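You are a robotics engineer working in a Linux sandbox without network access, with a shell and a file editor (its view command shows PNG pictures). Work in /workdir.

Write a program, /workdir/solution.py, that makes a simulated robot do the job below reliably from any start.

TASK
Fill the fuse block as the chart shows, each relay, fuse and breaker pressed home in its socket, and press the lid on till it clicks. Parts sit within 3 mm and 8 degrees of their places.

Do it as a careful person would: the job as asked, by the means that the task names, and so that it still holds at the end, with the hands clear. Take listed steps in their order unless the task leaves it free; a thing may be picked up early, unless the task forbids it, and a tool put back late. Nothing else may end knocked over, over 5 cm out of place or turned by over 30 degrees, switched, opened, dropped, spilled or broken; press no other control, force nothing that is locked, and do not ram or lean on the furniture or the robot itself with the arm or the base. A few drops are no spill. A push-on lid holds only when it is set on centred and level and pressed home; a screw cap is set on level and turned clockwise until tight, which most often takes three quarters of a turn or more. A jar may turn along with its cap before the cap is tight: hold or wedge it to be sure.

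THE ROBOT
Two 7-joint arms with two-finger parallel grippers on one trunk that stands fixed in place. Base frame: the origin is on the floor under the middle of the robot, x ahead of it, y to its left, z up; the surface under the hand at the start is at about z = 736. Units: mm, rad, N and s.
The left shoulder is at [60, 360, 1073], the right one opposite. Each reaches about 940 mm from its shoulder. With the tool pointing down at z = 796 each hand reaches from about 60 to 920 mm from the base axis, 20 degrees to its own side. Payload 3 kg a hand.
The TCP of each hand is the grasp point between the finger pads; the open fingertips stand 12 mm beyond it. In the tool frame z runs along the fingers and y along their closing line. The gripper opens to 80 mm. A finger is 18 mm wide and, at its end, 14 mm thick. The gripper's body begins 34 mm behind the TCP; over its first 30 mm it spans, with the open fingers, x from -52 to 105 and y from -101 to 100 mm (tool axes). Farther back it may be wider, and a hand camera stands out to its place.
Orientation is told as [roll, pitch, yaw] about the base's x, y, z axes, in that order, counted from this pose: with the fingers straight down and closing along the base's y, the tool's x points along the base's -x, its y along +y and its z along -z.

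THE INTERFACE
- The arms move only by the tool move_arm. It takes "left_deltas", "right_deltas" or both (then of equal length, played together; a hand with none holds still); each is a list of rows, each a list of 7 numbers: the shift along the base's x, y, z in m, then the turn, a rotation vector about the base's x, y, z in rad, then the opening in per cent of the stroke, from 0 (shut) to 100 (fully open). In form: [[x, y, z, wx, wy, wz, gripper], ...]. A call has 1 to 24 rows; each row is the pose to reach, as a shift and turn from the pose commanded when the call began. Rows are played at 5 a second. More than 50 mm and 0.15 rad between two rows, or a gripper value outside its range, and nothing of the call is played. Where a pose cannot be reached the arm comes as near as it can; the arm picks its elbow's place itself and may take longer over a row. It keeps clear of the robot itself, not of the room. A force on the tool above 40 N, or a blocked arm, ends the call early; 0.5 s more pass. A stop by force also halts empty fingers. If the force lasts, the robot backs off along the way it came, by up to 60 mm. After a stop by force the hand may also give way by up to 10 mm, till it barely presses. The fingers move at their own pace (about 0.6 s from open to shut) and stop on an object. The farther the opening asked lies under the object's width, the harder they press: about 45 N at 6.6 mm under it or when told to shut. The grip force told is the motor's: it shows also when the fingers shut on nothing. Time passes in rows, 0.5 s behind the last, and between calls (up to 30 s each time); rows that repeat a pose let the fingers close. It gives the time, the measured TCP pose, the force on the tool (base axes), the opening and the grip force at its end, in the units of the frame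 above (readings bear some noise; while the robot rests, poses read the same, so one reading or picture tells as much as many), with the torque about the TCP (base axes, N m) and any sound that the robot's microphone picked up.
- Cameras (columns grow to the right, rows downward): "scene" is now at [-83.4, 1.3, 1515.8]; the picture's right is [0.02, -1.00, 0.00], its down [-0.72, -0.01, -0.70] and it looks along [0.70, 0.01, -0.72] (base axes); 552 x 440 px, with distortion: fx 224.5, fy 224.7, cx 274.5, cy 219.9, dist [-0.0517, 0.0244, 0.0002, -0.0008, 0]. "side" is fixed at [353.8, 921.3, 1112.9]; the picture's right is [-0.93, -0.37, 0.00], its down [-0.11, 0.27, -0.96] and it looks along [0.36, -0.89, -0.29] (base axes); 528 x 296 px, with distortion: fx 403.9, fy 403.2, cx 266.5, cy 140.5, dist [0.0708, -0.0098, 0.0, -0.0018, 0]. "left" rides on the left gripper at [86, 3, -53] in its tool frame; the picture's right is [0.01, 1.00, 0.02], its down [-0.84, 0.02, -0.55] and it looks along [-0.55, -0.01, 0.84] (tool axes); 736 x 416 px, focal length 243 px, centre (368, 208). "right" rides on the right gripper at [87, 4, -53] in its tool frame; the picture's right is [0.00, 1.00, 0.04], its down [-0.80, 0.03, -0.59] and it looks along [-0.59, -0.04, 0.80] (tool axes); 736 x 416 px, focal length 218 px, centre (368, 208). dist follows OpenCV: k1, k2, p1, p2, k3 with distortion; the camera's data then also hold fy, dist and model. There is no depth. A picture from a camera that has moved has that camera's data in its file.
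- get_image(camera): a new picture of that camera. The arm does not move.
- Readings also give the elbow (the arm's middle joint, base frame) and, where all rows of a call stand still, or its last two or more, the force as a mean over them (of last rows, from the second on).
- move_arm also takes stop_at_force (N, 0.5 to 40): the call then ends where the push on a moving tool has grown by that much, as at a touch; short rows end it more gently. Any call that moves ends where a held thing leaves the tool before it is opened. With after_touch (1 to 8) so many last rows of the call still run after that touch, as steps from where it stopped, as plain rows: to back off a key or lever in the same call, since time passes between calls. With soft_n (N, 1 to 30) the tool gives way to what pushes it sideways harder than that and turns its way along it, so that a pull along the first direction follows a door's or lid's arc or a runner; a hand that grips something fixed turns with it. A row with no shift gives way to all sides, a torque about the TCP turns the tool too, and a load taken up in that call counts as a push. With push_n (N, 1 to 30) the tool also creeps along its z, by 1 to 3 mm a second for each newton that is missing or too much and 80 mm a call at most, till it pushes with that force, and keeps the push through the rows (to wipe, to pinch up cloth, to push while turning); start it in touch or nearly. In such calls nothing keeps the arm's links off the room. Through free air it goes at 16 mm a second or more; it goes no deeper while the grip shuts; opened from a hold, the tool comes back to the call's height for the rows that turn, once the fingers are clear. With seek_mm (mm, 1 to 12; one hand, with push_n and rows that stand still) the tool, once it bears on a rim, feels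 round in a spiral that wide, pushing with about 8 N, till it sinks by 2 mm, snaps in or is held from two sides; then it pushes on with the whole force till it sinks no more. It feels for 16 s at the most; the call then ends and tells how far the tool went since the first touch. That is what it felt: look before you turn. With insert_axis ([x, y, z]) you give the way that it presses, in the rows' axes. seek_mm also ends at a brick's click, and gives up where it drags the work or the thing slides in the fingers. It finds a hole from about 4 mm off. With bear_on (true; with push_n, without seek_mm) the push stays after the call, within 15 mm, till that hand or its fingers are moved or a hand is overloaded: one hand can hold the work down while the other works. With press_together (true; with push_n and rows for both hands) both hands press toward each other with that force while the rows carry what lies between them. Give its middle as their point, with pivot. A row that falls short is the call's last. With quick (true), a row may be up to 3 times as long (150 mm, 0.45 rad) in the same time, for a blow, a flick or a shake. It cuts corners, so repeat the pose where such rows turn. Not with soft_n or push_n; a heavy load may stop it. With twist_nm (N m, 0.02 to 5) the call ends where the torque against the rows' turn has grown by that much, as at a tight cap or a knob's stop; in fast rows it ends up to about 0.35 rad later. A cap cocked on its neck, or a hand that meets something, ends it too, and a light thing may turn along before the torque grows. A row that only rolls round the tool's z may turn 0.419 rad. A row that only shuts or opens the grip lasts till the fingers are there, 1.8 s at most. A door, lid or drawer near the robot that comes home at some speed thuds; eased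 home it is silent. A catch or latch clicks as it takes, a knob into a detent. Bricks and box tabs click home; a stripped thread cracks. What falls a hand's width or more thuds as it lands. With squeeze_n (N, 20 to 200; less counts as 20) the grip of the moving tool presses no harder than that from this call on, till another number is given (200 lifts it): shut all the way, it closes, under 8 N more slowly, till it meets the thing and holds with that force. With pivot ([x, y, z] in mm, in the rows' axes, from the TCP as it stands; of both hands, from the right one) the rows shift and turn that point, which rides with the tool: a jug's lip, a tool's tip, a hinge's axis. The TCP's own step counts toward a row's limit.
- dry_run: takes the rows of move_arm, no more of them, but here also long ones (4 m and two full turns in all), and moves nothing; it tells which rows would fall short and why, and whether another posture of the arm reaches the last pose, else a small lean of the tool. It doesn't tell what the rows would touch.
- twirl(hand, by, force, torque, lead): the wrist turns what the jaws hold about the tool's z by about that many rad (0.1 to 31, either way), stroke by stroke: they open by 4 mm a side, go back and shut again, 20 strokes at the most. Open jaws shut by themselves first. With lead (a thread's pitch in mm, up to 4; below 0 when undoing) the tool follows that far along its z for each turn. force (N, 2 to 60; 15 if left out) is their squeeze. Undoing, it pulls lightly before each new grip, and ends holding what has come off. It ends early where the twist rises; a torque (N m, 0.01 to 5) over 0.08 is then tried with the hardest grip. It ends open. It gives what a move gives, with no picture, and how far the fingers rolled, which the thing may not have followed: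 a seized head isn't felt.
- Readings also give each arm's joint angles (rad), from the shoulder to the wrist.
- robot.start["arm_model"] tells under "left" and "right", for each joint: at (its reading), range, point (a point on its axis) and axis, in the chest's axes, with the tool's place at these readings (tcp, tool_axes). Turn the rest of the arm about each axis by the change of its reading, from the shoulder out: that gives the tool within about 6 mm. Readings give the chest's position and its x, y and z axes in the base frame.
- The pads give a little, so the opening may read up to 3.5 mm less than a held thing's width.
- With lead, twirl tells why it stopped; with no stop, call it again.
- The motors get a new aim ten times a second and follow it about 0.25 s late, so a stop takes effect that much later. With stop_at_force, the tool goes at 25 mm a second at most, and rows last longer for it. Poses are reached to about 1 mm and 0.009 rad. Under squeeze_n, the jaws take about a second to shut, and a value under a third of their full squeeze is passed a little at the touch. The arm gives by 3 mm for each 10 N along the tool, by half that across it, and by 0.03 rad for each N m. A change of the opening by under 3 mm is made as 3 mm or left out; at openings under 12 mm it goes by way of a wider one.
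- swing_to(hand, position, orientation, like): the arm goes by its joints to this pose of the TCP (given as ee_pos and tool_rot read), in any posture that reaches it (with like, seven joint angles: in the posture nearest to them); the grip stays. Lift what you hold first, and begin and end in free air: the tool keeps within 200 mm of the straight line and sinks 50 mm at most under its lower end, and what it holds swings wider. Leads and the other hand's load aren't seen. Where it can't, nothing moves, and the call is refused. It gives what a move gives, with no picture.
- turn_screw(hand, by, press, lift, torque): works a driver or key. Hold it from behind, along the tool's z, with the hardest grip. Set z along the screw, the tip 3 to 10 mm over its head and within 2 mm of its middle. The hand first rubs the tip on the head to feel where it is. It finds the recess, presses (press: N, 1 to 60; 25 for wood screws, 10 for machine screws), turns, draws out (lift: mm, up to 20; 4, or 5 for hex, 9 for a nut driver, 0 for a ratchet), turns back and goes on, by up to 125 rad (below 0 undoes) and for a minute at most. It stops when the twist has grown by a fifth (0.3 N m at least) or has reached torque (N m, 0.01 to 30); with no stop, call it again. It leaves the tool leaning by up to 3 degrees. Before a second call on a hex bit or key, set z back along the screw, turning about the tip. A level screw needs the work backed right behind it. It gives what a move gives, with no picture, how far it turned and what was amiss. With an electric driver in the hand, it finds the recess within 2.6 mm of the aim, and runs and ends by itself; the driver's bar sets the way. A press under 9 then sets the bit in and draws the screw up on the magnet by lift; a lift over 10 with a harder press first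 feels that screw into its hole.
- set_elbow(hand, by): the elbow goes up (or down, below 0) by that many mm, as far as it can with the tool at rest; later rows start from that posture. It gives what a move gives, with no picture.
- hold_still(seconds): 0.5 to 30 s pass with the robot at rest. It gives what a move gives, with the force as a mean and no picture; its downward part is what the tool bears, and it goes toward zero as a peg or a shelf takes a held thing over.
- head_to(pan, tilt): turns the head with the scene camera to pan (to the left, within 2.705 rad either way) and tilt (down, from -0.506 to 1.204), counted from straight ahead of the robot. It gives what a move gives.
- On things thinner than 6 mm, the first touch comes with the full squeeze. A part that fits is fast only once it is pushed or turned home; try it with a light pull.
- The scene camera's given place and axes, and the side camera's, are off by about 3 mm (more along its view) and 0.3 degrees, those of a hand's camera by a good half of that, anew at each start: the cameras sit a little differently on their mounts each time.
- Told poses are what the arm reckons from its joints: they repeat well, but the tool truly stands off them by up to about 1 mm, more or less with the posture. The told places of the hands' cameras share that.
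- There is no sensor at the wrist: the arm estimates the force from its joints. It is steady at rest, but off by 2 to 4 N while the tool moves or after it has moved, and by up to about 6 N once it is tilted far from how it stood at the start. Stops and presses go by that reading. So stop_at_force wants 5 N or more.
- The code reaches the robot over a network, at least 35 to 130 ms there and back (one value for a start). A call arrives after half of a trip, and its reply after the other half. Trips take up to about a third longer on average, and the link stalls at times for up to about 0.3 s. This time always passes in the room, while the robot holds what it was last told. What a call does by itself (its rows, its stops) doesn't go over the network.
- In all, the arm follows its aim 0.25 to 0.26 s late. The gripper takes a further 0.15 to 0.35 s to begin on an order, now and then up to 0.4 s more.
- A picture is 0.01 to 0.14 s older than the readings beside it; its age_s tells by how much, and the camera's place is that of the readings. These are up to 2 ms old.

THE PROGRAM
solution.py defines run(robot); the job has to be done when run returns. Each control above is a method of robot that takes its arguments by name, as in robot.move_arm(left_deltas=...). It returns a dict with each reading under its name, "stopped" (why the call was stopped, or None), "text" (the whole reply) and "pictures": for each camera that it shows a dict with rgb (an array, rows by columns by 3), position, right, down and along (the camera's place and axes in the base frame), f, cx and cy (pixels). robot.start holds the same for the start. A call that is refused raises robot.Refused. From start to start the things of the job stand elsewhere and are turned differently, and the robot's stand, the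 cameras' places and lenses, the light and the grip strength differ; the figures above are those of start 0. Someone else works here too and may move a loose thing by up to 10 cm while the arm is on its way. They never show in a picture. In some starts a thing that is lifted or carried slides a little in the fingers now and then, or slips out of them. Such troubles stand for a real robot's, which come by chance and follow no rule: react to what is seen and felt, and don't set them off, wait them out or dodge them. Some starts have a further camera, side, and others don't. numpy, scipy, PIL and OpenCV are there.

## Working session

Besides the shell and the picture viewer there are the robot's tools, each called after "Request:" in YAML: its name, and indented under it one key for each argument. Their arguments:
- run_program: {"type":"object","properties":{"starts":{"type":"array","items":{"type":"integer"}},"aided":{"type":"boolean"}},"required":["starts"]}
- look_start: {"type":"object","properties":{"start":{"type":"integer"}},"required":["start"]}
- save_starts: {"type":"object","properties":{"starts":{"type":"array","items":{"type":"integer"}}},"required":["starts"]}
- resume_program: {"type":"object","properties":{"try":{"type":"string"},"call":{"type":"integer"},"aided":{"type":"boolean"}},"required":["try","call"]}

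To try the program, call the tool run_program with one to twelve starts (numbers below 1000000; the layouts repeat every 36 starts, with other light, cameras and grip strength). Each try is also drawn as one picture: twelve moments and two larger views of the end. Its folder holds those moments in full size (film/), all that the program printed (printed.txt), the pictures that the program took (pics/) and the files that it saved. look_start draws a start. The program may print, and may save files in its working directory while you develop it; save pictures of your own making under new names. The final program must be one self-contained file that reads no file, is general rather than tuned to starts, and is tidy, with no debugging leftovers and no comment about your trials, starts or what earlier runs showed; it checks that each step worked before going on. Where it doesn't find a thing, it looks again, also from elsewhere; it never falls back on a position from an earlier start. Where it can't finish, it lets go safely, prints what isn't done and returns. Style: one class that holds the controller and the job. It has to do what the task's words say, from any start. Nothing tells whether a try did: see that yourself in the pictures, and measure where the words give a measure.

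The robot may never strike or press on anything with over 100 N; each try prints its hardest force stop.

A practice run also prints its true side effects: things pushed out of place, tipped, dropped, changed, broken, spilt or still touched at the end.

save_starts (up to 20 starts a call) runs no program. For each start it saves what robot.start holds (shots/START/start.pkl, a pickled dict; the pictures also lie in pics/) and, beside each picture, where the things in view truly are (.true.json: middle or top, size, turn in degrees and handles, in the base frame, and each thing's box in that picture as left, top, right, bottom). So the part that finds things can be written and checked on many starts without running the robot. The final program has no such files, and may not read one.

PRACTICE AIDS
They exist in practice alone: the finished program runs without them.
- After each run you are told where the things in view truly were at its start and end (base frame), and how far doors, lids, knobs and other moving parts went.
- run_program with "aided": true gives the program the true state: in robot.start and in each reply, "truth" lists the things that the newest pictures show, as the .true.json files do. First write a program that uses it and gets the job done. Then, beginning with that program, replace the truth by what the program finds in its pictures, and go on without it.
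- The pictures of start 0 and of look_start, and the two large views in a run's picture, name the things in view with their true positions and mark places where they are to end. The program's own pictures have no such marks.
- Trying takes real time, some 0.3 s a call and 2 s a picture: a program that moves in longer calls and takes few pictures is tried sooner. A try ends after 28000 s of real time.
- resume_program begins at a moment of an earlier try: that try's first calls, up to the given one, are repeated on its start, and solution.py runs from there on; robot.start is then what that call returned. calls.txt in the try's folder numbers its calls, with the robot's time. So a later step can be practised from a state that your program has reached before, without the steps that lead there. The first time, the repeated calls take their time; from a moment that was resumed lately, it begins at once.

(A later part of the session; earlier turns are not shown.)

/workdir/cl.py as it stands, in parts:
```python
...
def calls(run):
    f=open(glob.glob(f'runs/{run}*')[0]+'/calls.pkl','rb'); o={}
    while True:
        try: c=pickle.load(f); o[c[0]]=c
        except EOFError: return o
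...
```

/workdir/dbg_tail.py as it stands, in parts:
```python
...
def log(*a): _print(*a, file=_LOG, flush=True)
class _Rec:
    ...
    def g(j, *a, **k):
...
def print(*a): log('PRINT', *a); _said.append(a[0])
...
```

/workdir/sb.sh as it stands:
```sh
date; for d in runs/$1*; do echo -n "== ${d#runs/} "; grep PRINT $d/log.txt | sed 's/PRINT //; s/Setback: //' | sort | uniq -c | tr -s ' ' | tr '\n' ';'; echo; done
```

Request:
run_program:
  starts: [5,25,33,6]
  aided: true

```text
start 5: the program ran to its end; ended at 1890 s after 1072 calls; force stops 0; side effects: pdc small is still touched; pdc small was dropped, not set down; picture: runs/020_start5/film.png
truly, at the start (base frame, mm): large relay middle [632.0, 268.0, 744.0], turned -49.0 degrees; large relay middle [813.0, 213.0, 744.0], turned -23.0 degrees; large relay middle [539.0, 96.0, 744.0], turned 78.0 degrees; small relay middle [580.0, 2.0, 738.0], turned 26.0 degrees; small relay middle [897.0, 257.0, 738.0], turned -120.0 degrees; small relay middle [835.0, 97.0, 738.0], turned 126.0 degrees; small relay middle [588.0, 360.0, 738.0], turned 1.0 degrees; red fuse middle [421.0, -122.0, 735.0], turned 75.0 degrees; green fuse middle [677.0, -480.0, 735.0], turned -38.0 degrees; blue fuse middle [460.0, -360.0, 735.0], turned -38.0 degrees; circuit breaker middle [543.0, -123.0, 736.0], turned -131.0 degrees; yellow fuse middle [866.0, -102.0, 735.0], turned -161.0 degrees; orange fuse middle [557.0, -193.0, 735.0], turned -50.0 degrees; green fuse middle [568.0, -444.0, 735.0], turned 48.0 degrees; circuit breaker middle [751.0, -205.0, 736.0], turned -135.0 degrees; fuse block lid middle [813.0, -415.0, 758.0], turned 179.0 degrees
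truly, at the end (base frame, mm): large relay middle [679.0, 43.0, 778.0], turned 79.0 degrees; large relay middle [720.0, 35.0, 778.0], turned 79.0 degrees; large relay middle [760.0, 27.0, 778.0], turned -101.0 degrees; small relay middle [697.0, -7.0, 778.0], turned -101.0 degrees; small relay middle [726.0, -12.0, 778.0], turned 79.0 degrees; small relay middle [61.0, -105.0, 151.0], turned 170.0 degrees; small relay middle [754.0, -18.0, 778.0], turned -101.0 degrees; red fuse middle [744.0, -67.0, 775.0], turned 79.0 degrees; green fuse middle [715.0, -62.0, 775.0], turned 79.0 degrees; blue fuse middle [687.0, -56.0, 775.0], turned 79.0 degrees; circuit breaker middle [649.0, -95.0, 778.0], turned 79.0 degrees; yellow fuse middle [735.0, -111.0, 776.0], turned 79.0 degrees; orange fuse middle [707.0, -106.0, 775.0], turned 79.0 degrees; green fuse middle [438.0, 151.0, 735.0], turned 110.0 degrees; circuit breaker middle [658.0, -51.0, 778.0], turned 79.0 degrees; fuse block lid middle [813.0, -415.0, 758.0], turned 179.0 degrees
14 ("not every part could be found and fitted")
RuntimeError: not every part could be found and fitted

start 25: the program ran to its end; ended at 1590 s after 826 calls; force stops 0; side effects: none; picture: runs/020_start25/film.png
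truly, at the start (base frame, mm): large relay middle [748.0, 608.0, 753.0], turned -21.0 degrees; large relay middle [747.0, 459.0, 753.0], turned -8.0 degrees; large relay middle [487.0, 284.0, 753.0], turned -102.0 degrees; small relay middle [673.0, 560.0, 746.0], turned 101.0 degrees; small relay middle [537.0, 533.0, 765.0], turned -74.0 degrees; small relay middle [820.0, 262.0, 746.0], turned 141.0 degrees; small relay middle [739.0, 149.0, 746.0], turned -154.0 degrees; red fuse middle [543.0, 14.0, 742.0], turned -121.0 degrees; green fuse middle [460.0, 366.0, 742.0], turned -41.0 degrees; blue fuse middle [568.0, -45.0, 742.0], turned -104.0 degrees; yellow fuse middle [795.0, 150.0, 742.0], turned 177.0 degrees; orange fuse middle [777.0, 208.0, 742.0], turned -165.0 degrees; green fuse middle [704.0, -72.0, 762.0], turned 103.0 degrees; circuit breaker middle [441.0, 205.0, 744.0], turned -131.0 degrees; fuse block lid middle [835.0, 7.0, 768.0], turned -68.0 degrees
truly, at the end (base frame, mm): large relay middle [593.0, 338.0, 790.0], turned -79.0 degrees; large relay middle [684.0, 357.0, 790.0], turned -78.0 degrees; large relay middle [638.0, 347.0, 790.0], turned -79.0 degrees; small relay middle [632.0, 294.0, 791.0], turned 101.0 degrees; small relay middle [600.0, 288.0, 791.0], turned -79.0 degrees; small relay middle [665.0, 301.0, 791.0], turned 102.0 degrees; small relay middle [697.0, 308.0, 791.0], turned 101.0 degrees; red fuse middle [708.0, 252.0, 788.0], turned 101.0 degrees; green fuse middle [676.0, 245.0, 788.0], turned 101.0 degrees; blue fuse middle [644.0, 239.0, 788.0], turned 101.0 degrees; circuit breaker middle [612.0, 232.0, 791.0], turned 101.0 degrees; yellow fuse middle [718.0, 202.0, 788.0], turned -79.0 degrees;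 orange fuse middle [686.0, 196.0, 788.0], turned -79.0 degrees; green fuse middle [704.0, -72.0, 762.0], turned 103.0 degrees; circuit breaker middle [622.0, 183.0, 791.0], turned 101.0 degrees; fuse block lid middle [835.0, 7.0, 768.0], turned -68.0 degrees
1 ("not every part could be found and fitted")
RuntimeError: not every part could be found and fitted

start 33: the program ran to its end; ended at 1570 s after 770 calls; force stops 0; side effects: none; picture: runs/020_start33/film.png
truly, at the start (base frame, mm): large relay middle [584.0, 218.0, 764.0], turned -9.0 degrees; large relay middle [836.0, 71.0, 764.0], turned -31.0 degrees; large relay middle [848.0, -6.0, 764.0], turned -18.0 degrees; small relay middle [556.0, 25.0, 757.0], turned -109.0 degrees; small relay middle [522.0, 104.0, 757.0], turned -35.0 degrees; small relay middle [852.0, 156.0, 757.0], turned 13.0 degrees; small relay middle [613.0, 1.0, 757.0], turned 70.0 degrees; red fuse middle [514.0, -307.0, 753.0], turned -111.0 degrees; green fuse middle [866.0, -104.0, 753.0], turned 92.0 degrees; blue fuse middle [604.0, -147.0, 753.0], turned 33.0 degrees; circuit breaker middle [449.0, -96.0, 755.0], turned 124.0 degrees; yellow fuse middle [671.0, -469.0, 753.0], turned 165.0 degrees; orange fuse middle [592.0, -87.0, 753.0], turned -142.0 degrees; green fuse middle [767.0, 138.0, 753.0], turned 87.0 degrees; circuit breaker middle [810.0, -425.0, 755.0], turned 34.0 degrees; fuse block lid middle [815.0, -267.0, 778.0], turned -88.0 degrees
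truly, at the end (base frame, mm): large relay middle [716.0, 37.0, 799.0], turned 90.0 degrees; large relay middle [761.0, 37.0, 799.0], turned -90.0 degrees; large relay middle [848.0, -6.0, 764.0], turned -18.0 degrees; small relay middle [732.0, -11.0, 800.0], turned 90.0 degrees; small relay middle [670.0, -11.0, 800.0], turned 90.0 degrees; small relay middle [701.0, -11.0, 800.0], turned 90.0 degrees; small relay middle [764.0, -11.0, 800.0], turned 90.0 degrees; red fuse middle [764.0, -66.0, 797.0], turned 90.0 degrees; green fuse middle [701.0, -115.0, 797.0], turned 90.0 degrees; blue fuse middle [701.0, -67.0, 797.0], turned 90.0 degrees; circuit breaker middle [669.0, -66.0, 800.0], turned -90.0 degrees; yellow fuse middle [764.0, -115.0, 797.0], turned 90.0 degrees; orange fuse middle [732.0, -115.0, 797.0], turned 90.0 degrees; green fuse middle [732.0, -66.0, 797.0], turned 90.0 degrees; circuit breaker middle [669.0, -115.0, 800.0], turned 90.0 degrees; fuse block lid middle [485.0, -249.0, 778.0], turned -90.0 degrees
17 ("not every part could be found and fitted")
RuntimeError: not every part could be found and fitted

start 6: the program ran to its end; ended at 1137 s after 619 calls; force stops 0; side effects: none; picture: runs/020_start6/film.png
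truly, at the start (base frame, mm): large relay middle [600.0, 400.0, 758.0], turned -23.0 degrees; large relay middle [400.0, 96.0, 758.0], turned 36.0 degrees; large relay middle [619.0, 180.0, 758.0], turned 75.0 degrees; small relay middle [462.0, 111.0, 752.0], turned 162.0 degrees; small relay middle [736.0, 19.0, 752.0], turned 167.0 degrees; small relay middle [417.0, -5.0, 752.0], turned 80.0 degrees; small relay middle [747.0, -84.0, 752.0], turned -86.0 degrees; red fuse middle [740.0, -33.0, 748.0], turned -88.0 degrees; green fuse middle [645.0, -437.0, 748.0], turned -55.0 degrees; blue fuse middle [694.0, -107.0, 748.0], turned 15.0 degrees; circuit breaker middle [444.0, -136.0, 750.0], turned -162.0 degrees; yellow fuse middle [380.0, -376.0, 748.0], turned -152.0 degrees; orange fuse middle [444.0, -442.0, 748.0], turned -73.0 degrees; green fuse middle [518.0, -172.0, 748.0], turned -150.0 degrees; circuit breaker middle [410.0, -208.0, 750.0], turned 64.0 degrees; fuse block lid middle [688.0, -253.0, 772.0], turned 87.0 degrees
truly, at the end (base frame, mm): large relay middle [528.0, 44.0, 793.0], turned 91.0 degrees; large relay middle [615.0, 45.0, 793.0], turned -89.0 degrees; large relay middle [571.0, 44.0, 793.0], turned 91.0 degrees; small relay middle [618.0, -3.0, 794.0], turned 91.0 degrees; small relay middle [557.0, -3.0, 794.0], turned 91.0 degrees; small relay middle [587.0, -3.0, 794.0], turned 91.0 degrees; small relay middle [526.0, -4.0, 794.0], turned 91.0 degrees; red fuse middle [618.0, -56.0, 791.0], turned 91.0 degrees; green fuse middle [558.0, -105.0, 791.0], turned 91.0 degrees; blue fuse middle [557.0, -57.0, 791.0], turned 91.0 degrees; circuit breaker middle [526.0, -57.0, 794.0], turned 91.0 degrees; yellow fuse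 middle [619.0, -104.0, 791.0], turned 91.0 degrees; orange fuse middle [588.0, -104.0, 791.0], turned 91.0 degrees; green fuse middle [588.0, -57.0, 791.0], turned 91.0 degrees; circuit breaker middle [527.0, -105.0, 794.0], turned 91.0 degrees; fuse block lid middle [572.0, -29.0, 805.0], turned 91.0 degrees
1 setbacks; The block is filled and closed.
```

```bash
cd /workdir && bash sb.sh 020; grep -v "push\|in hand\|   ~" runs/020_start5/log.txt | grep -B7 -A1 "PRINT" | cut -c1-190 | head -150
```

```text
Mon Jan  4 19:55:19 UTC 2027
== 020_start25  1 the fuse slipped out of the right hand.;
== 020_start33  1 the breaker slipped out of the left hand.; 1 the fuse slipped out of the right hand.; 14 the large relay cannot be reached.; 1 the large relay slipped out of the left hand.;
== 020_start5  3 the fuse did not snap in.; 1 the fuse does not go in.; 1 the fuse slipped out of the left hand.; 2 the fuse slipped out of the right hand.; 1 the right hand did not get hold of the small relay.; 5 the small relay did not snap in.; 1 the small relay slipped out of the left hand.;
== 020_start6  1 The block is filled and closed.; 1 the right hand did not get hold of the small relay.;
   186 #95 attempt
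   186 #95  inspect [582.8  -2.4 738.7] 155 50 -> [<small relay [582.3  -2.6 738.7] ax[0.44, -0.9, 0.0] hue 54/0.02 score=0.76>]  (0.8s)
   194 #100  advance <small relay [582.3  -2.6 738.7] ax[0.44, -0.9, 0.0] hue 54/0.02 score=0.76> <small relay [754.3 -17.6 783. ] ax[0.0, 0.0, 1.0] hue 45/0.03>
   194 #100   pick <small relay [582.3  -2.6 738.7] ax[0.44, -0.9, 0.0] hue 54/0.02 score=0.76> <right [576.8   8.7 746.4] z[0.08, -0.16, -0.98] purpose=pass width=21.20 play=13>
   203 #103    take right <> [582.3  -2.6 738.7] 21.20 -> False 0.0 (0.0s)
   194 #100   pick RAISED the right hand did not get hold of the small relay
   194 #100  advance RAISED the right hand did not get hold of the small relay
PRINT Setback: the right hand did not get hold of the small relay.
   186 #95 attempt -> False  (0.9s)
--
   274 #142   press_home right <small relay [754.3 -17.6 783. ] ax[0.0, 0.0, 1.0] hue 45/0.03>
   278 #144    enter right <small relay [754.3 -17.6 783. ] ax[0.0, 0.0, 1.0] hue 45/0.03> [753.9 -17.5 798. ]
      #148 move_arm {'stopped': ' 7 (right hand): the force on the tool changed by as much as was asked'}
   278 #144    enter -> True  (0.0s)
   287 #150    tamp right <small relay [754.3 -17.6 783. ] ax[0.0, 0.0, 1.0] hue 45/0.03> [753.9 -17.5 798. ] -> False  (0.0s)
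   274 #142   press_home RAISED the small relay did not snap in
   238 #126  advance RAISED the small relay did not snap in
PRINT Setback: the small relay did not snap in.
   235 #122 attempt -> False  (1.5s)
--
   324 #174   pick <small relay [393.5   0.  742.4] ax[1.0, -0.01, 0.0] hue 43/0.01 score=0.65> <left [385.6   0.1 746.4] z[0.17, -0.0, -0.98] purpose=pass width=13.70 play=13>
   330 #177    take left <> [393.5   0.  742.4] 13.70 -> True 14.4 (0.0s)
   332 #179   hand_over left [4]
      #180 swing_to REFUSED it found no way there; nothing moved
      #182 swing_to {'stopped': 'stopped (left hand): the held thing left the tool', 'heard': 'thud, thud, thud', 'stopped (left hand)': 'the held thing left the tool'}
   332 #179   hand_over RAISED the small relay slipped out of the left hand
   324 #174  advance RAISED the small relay slipped out of the left hand
PRINT Setback: the small relay slipped out of the left hand.
   318 #169 attempt -> False  (0.8s)
--
   883 #491   press_home right <small relay [754.3 -17.6 783. ] ax[0.0, 0.0, 1.0] hue 45/0.03>
   887 #493    enter right <small relay [754.3 -17.6 783. ] ax[0.0, 0.0, 1.0] hue 45/0.03> [753.8 -17.5 798.3]
      #497 move_arm {'stopped': ' 7 (right hand): the force on the tool changed by as much as was asked'}
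   887 #493    enter -> True  (0.0s)
   896 #499    tamp right <small relay [754.3 -17.6 783. ] ax[0.0, 0.0, 1.0] hue 45/0.03> [753.8 -17.5 798.3] -> False  (0.0s)
   883 #491   press_home RAISED the small relay did not snap in
   857 #478  advance RAISED the small relay did not snap in
PRINT Setback: the small relay did not snap in.
   854 #474 attempt -> False  (1.1s)
--
   963 #536   press_home right <small relay [754.3 -17.6 783. ] ax[0.0, 0.0, 1.0] hue 45/0.03>
   967 #538    enter right <small relay [754.3 -17.6 783. ] ax[0.0, 0.0, 1.0] hue 45/0.03> [754.  -17.5 798.1]
      #542 move_arm {'stopped': ' 8 (right hand): the force on the tool changed by as much as was asked'}
   967 #538    enter -> True  (0.0s)
   977 #544    tamp right <small relay [754.3 -17.6 783. ] ax[0.0, 0.0, 1.0] hue 45/0.03> [754.  -17.5 798.1] -> False  (0.0s)
   963 #536   press_home RAISED the small relay did not snap in
   938 #523  advance RAISED the small relay did not snap in
PRINT Setback: the small relay did not snap in.
   930 #518 attempt -> False  (1.0s)
--
  1045 #583   press_home left <small relay [754.3 -17.6 783. ] ax[0.0, 0.0, 1.0] hue 45/0.03>
  1049 #585    enter left <small relay [754.3 -17.6 783. ] ax[0.0, 0.0, 1.0] hue 45/0.03> [754.4 -17.6 796.7]
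      #589 move_arm {'stopped': 'w 7 (left hand): the force on the tool changed by as much as was asked'}
  1049 #585    enter -> True  (0.0s)
  1058 #591    tamp left <small relay [754.3 -17.6 783. ] ax[0.0, 0.0, 1.0] hue 45/0.03> [754.4 -17.6 796.7] -> False  (0.0s)
  1045 #583   press_home RAISED the small relay did not snap in
  1013 #567  advance RAISED the small relay did not snap in
PRINT Setback: the small relay did not snap in.
  1010 #563 attempt -> False  (1.1s)
--
  1168 #652  inspect [ 573.4 -448.3  735.4] 155 50 -> [<fuse [ 572.6 -448.1  735.4] ax[0.75, -0.67, 0.0] hue 129/0.68 score=0.84>]  (0.6s)
  1171 #656  advance <fuse [ 572.6 -448.1  735.4] ax[0.75, -0.67, 0.0] hue 129/0.68 score=0.84> <fuse [715.8 -61.8 781.5] ax[0.0, 0.0, 1.0] hue 128/0.60>
  1171 #656   pick <fuse [ 572.6 -448.1  735.4] ax[0.75, -0.67, 0.0] hue 129/0.68 score=0.84> <right [ 567.  -443.1  746.4] z[0.13, -0.12, -0.98] purpose=pass width=27.30 play=13>
  1177 #659    take right <> [ 572.6 -448.1  735.4] 27.30 -> True 26.4 (0.0s)
      #661 move_arm {'stopped': 'stopped in row 4 (right hand): the held thing left the tool'}
  1171 #656   pick RAISED the fuse slipped out of the right hand
  1171 #656  advance RAISED the fuse slipped out of the right hand
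PRINT Setback: the fuse slipped out of the right hand.
  1168 #652 attempt -> False  (0.6s)
--
  1219 #682   press_home left <fuse [715.8 -61.8 781.5] ax[0.0, 0.0, 1.0] hue 128/0.60>
  1224 #684    enter left <fuse [715.8 -61.8 781.5] ax[0.0, 0.0, 1.0] hue 128/0.60> [715.9 -61.4 790.1]
      #688 move_arm {'stopped': 'w 5 (left hand): the force on the tool changed by as much as was asked'}
  1224 #684    enter -> True  (0.0s)
  1233 #690    tamp left <fuse [715.8 -61.8 781.5] ax[0.0, 0.0, 1.0] hue 128/0.60> [715.9 -61.4 790.1] -> False  (0.0s)
  1219 #682   press_home RAISED the fuse did not snap in
  1184 #666  advance RAISED the fuse did not snap in
PRINT Setback: the fuse did not snap in.
  1181 #662 attempt -> False  (0.8s)
--
  1415 #796   pick <fuse [ 559.  -435.2  735.4] ax[0.75, -0.67, 0.0] hue 130/0.68 score=0.87> <right [ 553.3 -430.2  746.4] z[0.13, -0.12, -0.98] purpose=pass width=27.30 play=13>
  1421 #799    take right <> [ 559.  -435.2  735.4] 27.30 -> True 26.4 (0.0s)
  1424 #801   hand_over right [4]
      #802 swing_to REFUSED it found no way there; nothing moved
      #804 swing_to {'stopped': 'stopped (right hand): the held thing left the tool', 'heard': 'thud', 'stopped (right hand)': 'the held thing left the tool'}
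  1424 #801   hand_over RAISED the fuse slipped out of the right hand
  1415 #796  advance RAISED the fuse slipped out of the right hand
PRINT Setback: the fuse slipped out of the right hand.
  1407 #788 attempt -> False  (1.3s)
--
      #837 move_arm {'stopped': 'w 6 (left hand): the force on the tool changed by as much as was asked'}
      #842 move_arm {'stopped': 'w 7 (left hand): the force on the tool changed by as much as was asked'}
      #847 move_arm {'stopped': 'w 7 (left hand): the force on the tool changed by as much as was asked'}
  1484 #833    enter -> True  (0.0s)
  1507 #849    tamp left <fuse [ 678.5 -100.4  781.5] ax[0.0, 0.0, 1.0] hue 127/0.61> [ 678.4 -100.9  789.5] -> False  (0.0s)
  1480 #831   press_home RAISED the fuse did not snap in
  1450 #818  advance RAISED the fuse did not snap in
PRINT Setback: the fuse did not snap in.
  1446 #814 attempt -> False  (0.9s)
--
      #880 move_arm {'stopped': ' 3 (right hand): the force on the tool changed by as much as was asked'}
      #885 move_arm {'stopped': ' 3 (right hand): the force on the tool changed by as much as was asked'}
      #890 move_arm {'stopped': ' 4 (right hand): the force on the tool changed by as much as was asked'}
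  1538 #866    enter -> True  (0.1s)
  1572 #892    tamp right <fuse [ 678.5 -100.4  781.5] ax[0.0, 0.0, 1.0] hue 127/0.61> [ 678.5 -100.4  789.2] -> False  (0.0s)
  1536 #864   press_home RAISED the fuse did not snap in
  1524 #859  advance RAISED the fuse did not snap in
PRINT Setback: the fuse did not snap in.
  1516 #854 attempt -> False  (4.0s)
--
      #942 move_arm {'stopped': ' 4 (right hand): the force on the tool changed by as much as was asked'}
      #947 move_arm {'stopped': ' 4 (right hand): the force on the tool changed by as much as was asked'}
      #952 move_arm {'stopped': ' 3 (right hand): the force on the tool changed by as much as was asked'}
  1599 #908    enter -> False  (0.2s)
  1597 #906   press_home RAISED the fuse does not go in
  1658 #955   lay_down right <fuse [ 678.5 -100.4  781.5] ax[0.0, 0.0, 1.0] hue 127/0.61>
  1585 #901  advance RAISED the fuse does not go in
PRINT Setback: the fuse does not go in.
  1582 #897 attempt -> False  (8.7s)
--
  1736 #989  advance <fuse [507.9 149.  745.5] ax[-0.99, 0.12, 0.0] hue 122/0.53 score=0.76> <fuse [ 678.5 -100.4  781.5] ax[0.0, 0.0, 1.0] hue 127/0.61>
  1736 #989   pick <fuse [507.9 149.  745.5] ax[-0.99, 0.12, 0.0] hue 122/0.53 score=0.76> <left [517.6 147.8 746.4] z[-0.17, 0.02, -0.98] purpose=pass width=7.10 play=13>
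  1744 #992    take left <> [507.9 149.  745.5] 7.10 -> True 6.9 (0.0s)
  1746 #994   hand_over left [4]
      #995 swing_to {'stopped': 'stopped (left hand): the held thing left the tool', 'heard': 'thud', 'stopped (left hand)': 'the held thing left the tool'}
  1746 #994   hand_over RAISED the fuse slipped out of the left hand
  1736 #989  advance RAISED the fuse slipped out of the left hand
PRINT Setback: the fuse slipped out of the left hand.
  1717 #985 attempt -> False  (0.8s)
--
  1792 #1017   press_home left <small relay [697.1  -6.3 783. ] ax[0.0, 0.0, 1.0] hue 46/0.04>
  1796 #1019    enter left <small relay [697.1  -6.3 783. ] ax[0.0, 0.0, 1.0] hue 46/0.04> [697.1  -6.3 798.1]
      #1023 move_arm {'stopped': 'w 7 (left hand): the force on the tool changed by as much as was asked'}
  1796 #1019    enter -> True  (0.0s)
  1806 #1025    tamp left <small relay [697.1  -6.3 783. ] ax[0.0, 0.0, 1.0] hue 46/0.04> [697.1  -6.3 798.1] -> False  (0.0s)
  1792 #1017   press_home RAISED the small relay did not snap in
  1757 #1001  advance RAISED the small relay did not snap in
PRINT Setback: the small relay did not snap in.
  1748 #996 attempt -> False  (1.1s)
```

```bash
cd /workdir && cat cl.py; python cl.py 020_start5 143 156 | cut -c1-260; python cl.py 020_start5 1019 1031 | cut -c1-260
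```

```text
import pickle,glob,sys
def calls(run):
    f=open(glob.glob(f'runs/{run}*')[0]+'/calls.pkl','rb'); o={}
    while True:
        try: c=pickle.load(f); o[c[0]]=c
        except EOFError: return o
if __name__=='__main__':
    C=calls(sys.argv[1]); h=sys.argv[4] if len(sys.argv)>4 else None
    for n in range(int(sys.argv[2]),int(sys.argv[3])+1):
        _,name,k,r=C[n]; hand=h or k.get('hand') or k.get('camera') or ('left' if 'left_deltas' in k else 'right')
        if name=='get_image': print(n,name,k); continue
        print(n,name,hand,{a:b for a,b in k.items() if not a.endswith('deltas') and a not in('hand','position','orientation','like')},r['t'],r[hand+'_ee_pos'],r[hand+'_tool_rot'],'F',r[hand+'_wrist_force'],'o',r[hand+'_opening'],{a[-40:]:str(b)[-160:] for a,b in r.items() if b and not a.startswith(('left_','right_','chest','head')) and a not in('t','text','pictures','truth') and 'joints allow' not in a})
def pics(run):
    d=glob.glob(f'runs/{run}*')[0]; C=calls(run)
    fs=sorted([f for f in glob.glob(d+'/pics/*.png') if not f.split('/')[-1].startswith('000_')],key=lambda f:int(f.split('/')[-1].split('_')[0]))
    ns=[n for n in C if C[n][1]=='get_image']
    return dict(zip(ns,fs[len(fs)-len(ns):]))
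143 swing_to right {} 276.6 [753.9, -18.1, 897.4] [0.005, -0.003, -0.199] F [1.9, 0.7, 1.9] o 20.4 {}
144 move_arm right {} 277.8 [753.4, -16.5, 843.4] [-0.004, -0.003, -0.19] F [1.5, 0.5, 1.2] o 20.4 {}
145 get_image {'camera': 'right'}
146 move_arm right {'stop_at_force': 10} 279.7 [753.4, -17.9, 814.9] [0.0, 0.002, -0.196] F [2.1, -0.3, 2.1] o 20.4 {}
147 move_arm right {'stop_at_force': 10} 280.5 [754.2, -17.7, 812.8] [0.0, 0.0, -0.196] F [1.8, 0.6, -0.1] o 20.4 {}
148 move_arm right {'stop_at_force': 6.0} 282.4 [754.5, -16.9, 805.6] [0.0, 0.0, -0.196] F [0.2, 0.9, 0.5] o 20.4 {'stopped': "topped in row 7 (right hand): the force on the tool changed by as much as was asked; the commanded pose now lies on the row's line, a
149 move_arm right {'stop_at_force': 18.0} 284.5 [754.7, -17.3, 802.8] [0.0, 0.0, -0.194] F [2.0, 0.3, -0.2] o 20.4 {'stopped': "topped in row 8 (right hand): the force on the tool changed by as much as was asked; the commanded pose now lies on the row's line,
150 move_arm right {'stop_at_force': 30.0} 287.1 [755.1, -17.3, 802.0] [0.0, -0.004, -0.193] F [0.9, -0.8, 3.2] o 20.4 {'stopped': "opped in row 10 (right hand): the force on the tool changed by as much as was asked; the commanded pose now lies on the row's li
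151 move_arm right {} 288.8 [755.2, -17.3, 801.9] [0.0, -0.002, -0.195] F [2.0, 0.1, 0.2] o 26.4 {}
152 move_arm right {} 289.9 [752.7, -17.5, 824.9] [0.0, 0.005, -0.194] F [0.4, 0.7, -0.2] o 26.4 {}
153 move_arm right {} 291.1 [752.7, -17.5, 824.7] [0.0, 0.005, -0.194] F [0.7, 0.6, -0.1] o 0.0 {}
154 move_arm right {'stop_at_force': 30.0} 294.9 [752.0, -17.8, 811.3] [-0.003, 0.007, -0.194] F [0.4, -0.6, 3.9] o 0.0 {'stopped': "opped in row 16 (right hand): the force on the tool changed by as much as was asked; the commanded pose now lies on the row's l
155 move_arm right {} 296.1 [752.9, -17.3, 911.0] [0.0, 0.003, -0.194] F [0.4, -0.4, -0.5] o 0.0 {}
156 swing_to right {} 297.8 [783.4, -71.0, 859.9] [-0.002, 0.351, -1.051] F [2.2, -0.2, 0.9] o 0.0 {}
1019 move_arm left {} 1796.3 [697.4, -6.3, 843.7] [0.0, 0.002, -0.194] F [-1.7, -0.5, 0.7] o 20.4 {}
1020 get_image {'camera': 'left'}
1021 move_arm left {'stop_at_force': 10} 1798.2 [697.6, -6.1, 816.8] [0.0, 0.002, -0.194] F [-0.4, -0.5, 1.2] o 20.4 {}
1022 move_arm left {'stop_at_force': 10} 1798.9 [696.6, -6.3, 813.1] [0.0, 0.004, -0.194] F [0.5, -0.6, 1.3] o 20.4 {}
1023 move_arm left {'stop_at_force': 6.0} 1800.9 [696.6, -6.7, 805.5] [0.0, 0.004, -0.194] F [0.2, -1.4, 1.2] o 20.4 {'stopped': "stopped in row 7 (left hand): the force on the tool changed by as much as was asked; the commanded pose now lies on the row's line
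1024 move_arm left {'stop_at_force': 18.0} 1803.0 [697.1, -6.7, 803.0] [0.0, 0.002, -0.194] F [1.3, -1.5, 1.4] o 20.4 {'stopped': "stopped in row 8 (left hand): the force on the tool changed by as much as was asked; the commanded pose now lies on the row's lin
1025 move_arm left {'stop_at_force': 30.0} 1805.8 [698.3, -7.1, 800.8] [0.0, -0.002, -0.193] F [0.1, -1.6, 1.4] o 20.4 {'stopped': "topped in row 11 (left hand): the force on the tool changed by as much as was asked; the commanded pose now lies on the row's li
1026 move_arm left {} 1806.9 [697.3, -7.0, 800.7] [-0.002, 0.002, -0.197] F [0.3, -0.3, 1.6] o 26.4 {}
1027 move_arm left {} 1808.1 [697.0, -6.2, 825.2] [-0.002, 0.002, -0.197] F [1.0, -0.6, -1.4] o 26.4 {}
1028 move_arm left {} 1809.3 [696.9, -6.1, 825.1] [-0.002, 0.002, -0.197] F [1.0, -1.1, -1.4] o 0.0 {}
1029 move_arm left {'stop_at_force': 30.0} 1813.0 [697.1, -6.3, 810.6] [0.0, 0.003, -0.197] F [-2.0, 1.0, 3.1] o 0.0 {'stopped': "topped in row 16 (left hand): the force on the tool changed by as much as was asked; the commanded pose now lies on the row's line
1030 move_arm left {} 1814.2 [697.1, -5.8, 910.0] [-0.002, 0.002, -0.197] F [-0.5, -1.2, 0.2] o 0.0 {}
1031 swing_to left {} 1817.4 [379.5, 430.5, 980.0] [-0.002, 0.002, 0.0] F [-0.1, -2.8, 1.4] o 0.0 {}
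```

```bash
cd /workdir && grep -h "push\|enter\|tamp\|in hand" runs/020_start5/log.txt | cut -c1-150 | sed 's/ax\[[^]]*\]//; s/hue [^>]*//; s/(0.0s)//' | head -70
```

```text
   177 #88    enter left <breaker [658.6 -50.5 783.7]  > [658.6 -50.7 795.1]
         in hand <breaker [ 0.2 -0.  11.4]  width=9.03> ~circuit breaker d=[ 0.8 -0.3  4.7] tilt 1
   180 #91     push left 6.00 -> False [658.7 -51.  801.6] 
   182 #92     push left 18.00 -> True [658.1 -50.8 800.3] 
   177 #88    enter -> True  
   278 #144    enter right <small relay [754.3 -17.6 783. ]  > [753.9 -17.5 798. ]
         in hand <small relay [-0.4 -0.  14.9]  width=21.16> ~small relay d=[-0.  -0.7  1.1] tilt 0
   280 #147     push right 6.00 -> False [754.7 -17.  805.9] 
   282 #148     push right 18.00 -> False [754.9 -17.4 803.1] 
   278 #144    enter -> True  
   284 #149    push right 30.00 -> False [755.3 -17.4 802.3] 
   291 #153     push right 30.00 -> False [752.2 -17.9 811.6] 
   287 #150    tamp right <small relay [754.3 -17.6 783. ]  > [753.9 -17.5 798. ] -> False  
   394 #216    enter left <breaker [649.9 -94.8 783.7]  > [649.8 -95.  794.1]
         in hand <breaker [ 0.3 -0.  10.4]  width=9.03> ~circuit breaker d=[ 0.4 -0.5  0.5] tilt 1
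   397 #219     push left 6.00 -> False [649.8 -95.5 796. ] 
   400 #220     push left 18.00 -> True [649.6 -95.2 794.7] 
   394 #216    enter -> True  
   489 #268    enter right <fuse [ 735.7 -111.7  781.5]  > [ 735.7 -111.4  790. ]
         in hand <fuse [0.3 0.  8.6]  width=7.05> ~yellow fuse d=[-0.7 -0.4  0.7] tilt 2
   492 #271     push right 6.00 -> False [ 736.3 -111.   801.7] 
   493 #272     push right 18.00 -> False [ 736.4 -111.7  794.7] 
   489 #268    enter -> True  
   496 #273    push right 30.00 -> True [ 736. -111.  789.] 
   568 #313    enter right <fuse [ 707.1 -106.1  781.5]  > [ 707.1 -106.2  789.8]
         in hand <fuse [-0.1 -0.   8.3]  width=7.05> ~orange fuse d=[-0.6 -0.4  1. ] tilt 3
   570 #316     push right 6.00 -> False [ 707.5 -106.5  801.7] 
   572 #317     push right 18.00 -> False [ 708.5 -106.3  801.3] 
   577 #321     push right 6.00 -> False [ 707.3 -106.9  795.3] 
   580 #322     push right 18.00 -> True [ 707.1 -106.7  789.4] 
   568 #313    enter -> True  
   628 #346    enter left <large relay [760.7  27.2 783. ]  > [760.3  27.2 792.6]
         in hand <large relay [-0.4  0.   9.6]  width=25.96> ~large relay d=[0.8 0.5 0.8] tilt 0
   631 #349     push left 6.00 -> False [760.2  27.4 801.6] 
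   633 #350     push left 18.00 -> False [760.   27.2 797.3] 
   628 #346    enter -> True  
   635 #351    push left 30.00 -> True [760.5  27.1 792.4] 
   699 #387    enter right <large relay [720.1  35.2 783. ]  > [719.8  35.2 792.9]
         in hand <large relay [-0.4 -0.   9.9]  width=25.96> ~large relay d=[0.2 0.4 0.1] tilt 0
   701 #390     push right 6.00 -> False [719.8  35.5 802.2] 
   703 #391     push right 18.00 -> False [719.7  35.4 798. ] 
   699 #387    enter -> True  
   705 #392    push right 30.00 -> True [720.1  35.4 793.2] 
   752 #415    enter right <large relay [679.5  43.2 783. ]  > [679.6  43.2 792.4]
         in hand <large relay [0.1 0.  9.4]  width=25.96> ~large relay d=[0.3 0.5 0.5] tilt 1
   754 #418     push right 6.00 -> False [679.3  43.3 801.5] 
   756 #419     push right 18.00 -> False [679.4  43.1 797.5] 
   752 #415    enter -> True  
   758 #420    push right 30.00 -> True [679.7  43.3 792.3] 
   806 #446    enter right <fuse [744.4 -67.4 781.5]  > [744.5 -66.9 789.3]
         in hand <fuse [ 0.6 -0.   7.9]  width=7.05> ~red fuse d=[-0.5  0.1  0.5] tilt 2
   808 #449     push right 6.00 -> False [744.9 -66.7 801.2] 
   810 #450     push right 18.00 -> False [745.7 -66.4 800.6] 
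   815 #454     push right 6.00 -> False [744.9 -67.7 797.6] 
   818 #455     push right 18.00 -> False [745.1 -67.6 793.6] 
   806 #446    enter -> True  
   820 #456    push right 30.00 -> True [744.8 -67.2 788.6] 
   887 #493    enter right <small relay [754.3 -17.6 783. ]  > [753.8 -17.5 798.3]
         in hand <small relay [-0.5 -0.  15.3]  width=21.16> ~small relay d=[0.3 0.6 0.2] tilt 0
   890 #496     push right 6.00 -> False [753.9 -17.1 805.7] 
   892 #497     push right 18.00 -> False [754.4 -17.1 803.2] 
   887 #493    enter -> True  
   894 #498    push right 30.00 -> False [755.1 -17.1 802.3] 
   900 #502     push right 30.00 -> False [753.6 -18.1 811.5] 
   896 #499    tamp right <small relay [754.3 -17.6 783. ]  > [753.8 -17.5 798.3] -> False  
   967 #538    enter right <small relay [754.3 -17.6 783. ]  > [754.  -17.5 798.1]
         in hand <small relay [-0.2  0.  15.1]  width=21.16> ~small relay d=[ 0.1  0.5 -0.1] tilt 0
   970 #541     push right 6.00 -> False [754.4 -16.9 804.9] 
   972 #542     push right 18.00 -> False [754.5 -17.3 802.1] 
   967 #538    enter -> True  
```

```bash
cd /workdir && cat > t11.py <<'E'
import cl,sys
C=cl.calls(sys.argv[1])
for n in range(int(sys.argv[2]),int(sys.argv[3])):
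    _,name,k,r=C[n]
    if k.get('stop_at_force',0)>15: print(n,r['text'][:900]); print()
E
python t11.py 020_start5 149 151; python - <<'E'
import cl,collections
for run in ('020_start5','020_start25','020_start33','020_start6'):
    C=cl.calls(run)
    print(run,[(n,c[2].get('stop_at_force'),c[3]['heard']) for n,c in C.items() if c[3].get('heard')])
C=cl.calls('020_start5')
for n,c in C.items():
    if c[1]=='get_image' and (140<n<200 or 490<n<650 or n>1015):
        print(n,[(t['name'][:7],[round(x,1) for x in t['centre']],t.get('tilt')) for t in c[3].get('truth',[]) if 'small' in t['name'] and t['centre'][2]>760])
E
```

```text
149 t: 284.5
left_ee_pos: [380.1, 430.0, 980.1]
left_tool_rot: [-0.002, -0.004, 0.0]
left_wrist_force: [-0.2, -1.8, 0.4]
left_wrist_torque: [0.11, -0.05, -0.1]
left_opening: 34.5
left_grip_force: 0.0
left_joint angles: [-0.211, -0.569, -0.005, 2.876, -0.002, 0.833, -0.215]
left_elbow: [-39.0, 339.1, 1383.9]
right_ee_pos: [754.7, -17.3, 802.8]
right_tool_rot: [0.0, 0.0, -0.194]
right_wrist_force: [2.0, 0.3, -0.2]
right_wrist_torque: [0.04, 0.06, 0.29]
right_opening: 20.4
right_grip_force: 32.9
right_joint angles: [0.461, 1.089, -0.005, 1.047, 0.005, 1.005, 0.651]
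right_elbow: [345.0, -219.1, 1146.1]
right joints allow a turn about the tool's z of: [1.571, -4.538]
chest position: [-0.0, -0.1, 1072.9]
chest axes: [[1.0, 0.0, 0.0], [0.0, 1.0, 0.0], [0.0, 0.0, 1.0]]
head pan, tilt: [-0.005, 0.86]
stopped in row 8 (right hand): the force on the tool changed by as much as was asked; the commanded p

150 t: 287.1
left_ee_pos: [380.0, 430.0, 980.2]
left_tool_rot: [-0.002, -0.004, 0.0]
left_wrist_force: [-1.4, -0.1, -0.3]
left_wrist_torque: [-0.15, -0.19, 0.07]
left_opening: 34.5
left_grip_force: 0.0
left_joint angles: [-0.211, -0.569, -0.005, 2.876, -0.002, 0.833, -0.215]
left_elbow: [-39.0, 339.1, 1383.9]
right_ee_pos: [755.1, -17.3, 802.0]
right_tool_rot: [0.0, -0.004, -0.193]
right_wrist_force: [0.9, -0.8, 3.2]
right_wrist_torque: [0.05, 0.04, 0.23]
right_opening: 20.4
right_grip_force: 32.8
right_joint angles: [0.463, 1.093, -0.005, 1.045, 0.003, 1.002, 0.651]
right_elbow: [345.0, -219.1, 1145.1]
right joints allow a turn about the tool's z of: [1.571, -4.538]
chest position: [-0.1, -0.1, 1072.9]
chest axes: [[1.0, 0.0, 0.0001], [0.0, 1.0, 0.0], [-0.0001, 0.0, 1.0]]
head pan, tilt: [-0.005, 0.86]
stopped in row 10 (right hand): the force on the tool changed by as much as was asked; th

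020_start5 [(93, 18.0, 'snap'), (182, None, 'thud, thud, thud'), (183, None, 'thud'), (221, 18.0, 'snap'), (274, 30.0, 'snap'), (323, 18.0, 'snap'), (352, 30.0, 'snap'), (393, 30.0, 'snap'), (421, 30.0, 'snap'), (457, 30.0, 'snap'), (650, 18.0, 'snap'), (718, 30.0, 'snap'), (756, 30.0, 'snap'), (786, 30.0, 'snap'), (804, None, 'thud'), (995, None, 'thud'), (1070, 30.0, 'snap')]
020_start25 [(120, 30.0, 'snap'), (162, 30.0, 'snap'), (201, None, 'thud'), (250, 30.0, 'snap'), (295, 30.0, 'snap'), (340, 30.0, 'snap'), (382, 30.0, 'snap'), (408, 18.0, 'snap'), (436, 18.0, 'snap'), (481, 30.0, 'snap'), (500, 30.0, 'snap'), (527, 18.0, 'snap'), (569, 30.0, 'snap'), (600, 30.0, 'snap'), (717, 30.0, 'snap')]
020_start33 [(95, 30.0, 'snap'), (119, None, 'thud'), (178, 30.0, 'snap'), (212, 30.0, 'snap'), (254, 18.0, 'snap'), (292, 30.0, 'snap'), (320, 30.0, 'snap'), (348, 30.0, 'snap'), (408, 30.0, 'snap'), (431, None, 'thud'), (466, 18.0, 'snap'), (509, 30.0, 'snap'), (536, 30.0, 'snap'), (581, 30.0, 'snap'), (624, 30.0, 'snap'), (687, 30.0, 'snap')]
020_start6 [(108, 30.0, 'snap'), (136, 18.0, 'snap'), (167, 30.0, 'snap'), (193, 18.0, 'snap'), (224, 30.0, 'snap'), (274, 30.0, 'snap'), (301, 30.0, 'snap'), (341, 30.0, 'snap'), (380, 30.0, 'snap'), (408, 6.0, 'snap'), (441, 30.0, 'snap'), (483, 30.0, 'snap'), (511, 30.0, 'snap'), (538, 30.0, 'snap'), (596, 30.0, 'snap'), (616, 30.0, 'snap')]
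145 [('small r', [754.0, -16.0, 823.0], 0)]
157 [('small r', [754.0, -17.0, 782.0], 2)]
159 [('small r', [754.0, -17.0, 782.0], 2)]
172 []
174 []
184 []
186 []
199 []
494 [('small r', [754.0, -18.0, 823.0], 0)]
506 [('small r', [754.0, -17.0, 782.0], 2)]
508 [('small r', [754.0, -17.0, 782.0], 2)]
521 []
523 []
539 [('small r', [754.0, -18.0, 824.0], 0)]
551 [('small r', [754.0, -17.0, 780.0], 2)]
553 [('small r', [754.0, -17.0, 780.0], 2)]
565 []
567 []
586 [('small r', [754.0, -18.0, 822.0], 1)]
599 [('small r', [754.0, -18.0, 782.0], 1)]
601 [('small r', [754.0, -18.0, 782.0], 1)]
613 []
615 []
628 []
630 []
646 []
1020 [('small r', [697.0, -6.0, 823.0], 0), ('small r', [726.0, -12.0, 778.0], 3), ('small r', [754.0, -18.0, 778.0], 2)]
1033 [('small r', [697.0, -7.0, 780.0], 2), ('small r', [726.0, -12.0, 778.0], 3), ('small r', [754.0, -18.0, 778.0], 2)]
1035 [('small r', [697.0, -7.0, 780.0], 2), ('small r', [726.0, -12.0, 778.0], 3), ('small r', [754.0, -18.0, 778.0], 2)]
1047 [('small r', [726.0, -12.0, 778.0], 3), ('small r', [754.0, -18.0, 778.0], 2)]
1049 [('small r', [726.0, -12.0, 778.0], 3), ('small r', [754.0, -18.0, 778.0], 2)]
1065 [('small r', [697.0, -7.0, 823.0], 0), ('small r', [726.0, -12.0, 778.0], 3), ('small r', [754.0, -18.0, 778.0], 2)]
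```

```bash
cd /workdir && cat > pu.py <<'E'
import re,sys,glob
for run in sys.argv[1:]:
  for d in sorted(glob.glob(f'runs/{run}*')):
    print('==',d,end='')
    for l in open(d+'/log.txt'):
        m=re.search(r'#(\d+) +enter (\w+) <([a-z ]+) \[.*> \[(.*)\]',l)
        if m: g=[float(x) for x in m[4].split()]; print(f'\n#{m[1]} {m[2][0]} {m[3][:7]:7}',end=' ')
        m=re.search(r'in hand.*d=\[(.*)\] tilt (\w+)',l)
        if m: print('d',*m[1].split(),'t'+m[2],end=' |')
        m=re.search(r'push \w+ ([\d.]+) -> (\w+) \[(.*)\]',l)
        if m: p=[float(x) for x in m[3].split()]; print(f' {float(m[1]):.0f}:{p[2]-g[2]:.1f}'+('*' if m[2]=='True' else ''),end='')
    print()
E
python pu.py 020
```

```text
== runs/020_start25
#114 l breaker d -0.1 0.5 -0.5 t1 | 6:2.0 18:1.8 30:0.8*
#156 l small r d 0. 0.4 -0.1 t0 | 6:7.8 18:3.6 30:-0.2*
#244 l large r d -0.2 0.7 -0.4 t0 | 6:5.6 18:3.3 30:-1.0*
#289 l large r d 0.6 0.7 2.4 t0 | 6:9.9 18:6.0 30:2.3*
#334 l small r d -0.6 -0.3 0.5 t1 | 6:7.8 18:5.1 30:0.6*
#376 l fuse    d -0.9 0.4 0.1 t3 | 6:13.3 18:4.7 30:-0.6*
#403 r breaker d -0.1 -0.2 -0.6 t1 | 6:1.5 18:0.2*
#431 l fuse    d -0.3 1.2 0.7 t2 | 6:12.8 18:0.4*
#475 l small r d 0.6 0.9 0.6 t0 | 6:8.4 18:5.7 30:0.7*
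#494 l small r d 0.3 -0.1 -0.4 t0 | 6:8.4 18:3.8 30:-0.1*
#522 l fuse    d -0.1 0.3 0.2 t3 | 6:13.4 18:0.0*
#563 l large r d 0.2 0.4 -2.2 t0 | 6:5.7 18:1.8 30:-2.5*
#594 l fuse    d -1. 0.1 -0.4 t2 | 6:13.0 18:4.3 30:-0.5*
#706 l fuse    d -0.9 0.2 0.2 t3 | 6:13.3 18:12.2 6:6.0 18:3.5 30:-0.5*
== runs/020_start33
#89 r small r d -0. 0.4 -1.1 t1 | 6:6.8 18:3.8 30:-1.1*
#172 l large r d -0.4 -0.5 -0.2 t0 | 6:8.2 18:4.0 30:-0.6*
#201 r fuse    d -1.2 -0.4 0.2 t3 | 6:12.4 18:11.7 6:8.2 18:3.7 30:-0.8*
#249 r fuse    d -0.7 0.3 0.4 t2 | 6:6.9 18:-0.4*
#286 r small r d 0.4 0.2 0.2 t0 | 6:7.9 18:4.3 30:-0.3*
#314 r small r d 0.5 0.2 -0.8 t0 | 6:7.4 18:4.0 30:-0.7*
#342 r small r d 0.1 0. 0.5 t1 | 6:7.2 18:4.3 30:-0.1*
#402 r large r d 0.5 0. -0.3 t0 | 6:5.7 18:3.8 30:-1.4*
#461 l breaker d 0.2 0. 4.8 t1 | 6:6.9 18:5.6*
#503 r fuse    d -0.3 0.2 0.1 t2 | 6:12.6 18:4.2 30:-0.2*
#530 l fuse    d -0.9 -0.2 -0.2 t2 | 6:12.7 18:3.4 30:-0.5*
#575 l breaker d 0.2 -0.2 0.1 t1 | 6:1.8 18:1.8 30:0.4*
#618 r fuse    d -0.8 0. 4. t1 | 6:15.4 18:7.8 30:3.6*
#681 r fuse    d -0.4 -0.8 0.4 t2 | 6:11.8 18:4.6 30:-0.1*
== runs/020_start5
#88 l breaker d 0.8 -0.3 4.7 t1 | 6:6.5 18:5.2*
#144 r small r d -0. -0.7 1.1 t0 | 6:7.9 18:5.1 30:4.3 30:13.6
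#216 l breaker d 0.4 -0.5 0.5 t1 | 6:1.9 18:0.6*
#268 r fuse    d -0.7 -0.4 0.7 t2 | 6:11.7 18:4.7 30:-1.0*
#313 r fuse    d -0.6 -0.4 1. t3 | 6:11.9 18:11.5 6:5.5 18:-0.4*
#346 l large r d 0.8 0.5 0.8 t0 | 6:9.0 18:4.7 30:-0.2*
#387 r large r d 0.2 0.4 0.1 t0 | 6:9.3 18:5.1 30:0.3*
#415 r large r d 0.3 0.5 0.5 t1 | 6:9.1 18:5.1 30:-0.1*
#446 r fuse    d -0.5 0.1 0.5 t2 | 6:11.9 18:11.3 6:8.3 18:4.3 30:-0.7*
#493 r small r d 0.3 0.6 0.2 t0 | 6:7.4 18:4.9 30:4.0 30:13.2
#538 r small r d 0.1 0.5 -0.1 t0 | 6:6.8 18:4.0 30:1.0 30:10.9
#585 l small r d 0.4 -0.3 1.3 t1 | 6:7.7 18:5.0 30:4.4 30:15.2
#645 r fuse    d -0.8 0.1 -0.1 t2 | 6:11.0 18:-0.8*
#684 l fuse    d 0.2 -0. 4.8 t0 | 6:13.6 18:8.9 30:8.5 30:18.5
#707 r fuse    d -0.3 0.1 7.9 t2 | 6:13.7 18:13.1 6:19.0 18:12.0 30:4.0*
#750 l small r d 0.8 0.1 0.7 t0 | 6:7.6 18:5.0 30:0.4*
#780 r small r d 1. -0.1 0.5 t1 | 6:7.2 18:4.6 30:0.0*
#833 l fuse    d -0.2 -0.2 1.2 t2 | 6:11.7 18:11.2 6:11.1 18:11.0 6:10.4 18:3.6 30:3.1 30:19.0
#866 r fuse    d -0.3 0.1 7.7 t2 | 6:13.8 18:12.6 6:13.8 18:12.5 6:19.0 18:18.3 6:18.1 18:17.7 6:15.3 18:12.8 30:12.2 30:20.1
#908 r fuse    d 0.7 1.1 7.3 t0 | 6:12.3 18:10.9 6:11.9 18:10.1 6:18.4 18:16.8 6:16.7 18:16.5 6:12.8 18:11.2 6:16.4 18:16.2 6:16.1 18:15.9 6:15.8 18:15.6 6:15.5 18:15.3
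#1019 l small r d 0.2 -0.2 0.7 t0 | 6:7.1 18:4.6 30:2.4 30:12.2
#1064 l small r d 0.3 0.4 1. t0 | 6:6.7 18:4.6 30:-0.1*
== runs/020_start6
#102 l fuse    d -0.7 -0.2 -0.8 t3 | 6:11.9 18:3.5 30:-0.9*
#131 r fuse    d -0.3 0.3 0.5 t3 | 6:12.3 18:0.0*
#161 r small r d -0.1 0.2 0. t1 | 6:7.0 18:4.4 30:-0.5*
#188 l breaker d 0.5 -0. -0.1 t1 | 6:11.7 18:0.3*
#218 l small r d 0.5 0.2 0.6 t0 | 6:7.5 18:4.2 30:-0.3*
#263 l fuse    d -0.6 0.9 -0.4 t3 | 6:12.2 18:11.6 6:7.6 18:3.5 30:-0.7*
#295 r large r d 0.2 0.7 0.9 t0 | 6:8.5 18:4.8 30:0.4*
#335 r small r d -0.3 0.9 1. t1 | 6:8.2 18:4.0 30:1.0*
#374 r large r d -0.3 0.3 0.4 t0 | 6:6.8 18:4.5 30:-0.1*
#404 l breaker d 0. 0.6 -0.3 t1 | 6:0.7*
#430 l fuse    d -1. 0.3 0. t3 | 6:12.2 18:10.9 6:8.0 18:0.9 30:-1.1*
#477 l fuse    d -0.7 0.4 -1. t2 | 6:7.1 18:2.5 30:-1.5*
#505 l fuse    d -0.5 0.7 -1.1 t3 | 6:11.3 18:2.7 30:-0.9*
#532 r large r d 0.4 -0. -0.1 t1 | 6:8.0 18:4.1 30:-0.4*
#590 l small r d 0.3 0.2 -0.2 t0 | 6:6.3 18:4.4 30:0.0*
#610 r lid     d 0.3 -0.9 -5.9 t0 | 6:6.9 18:1.2 30:0.0*
```

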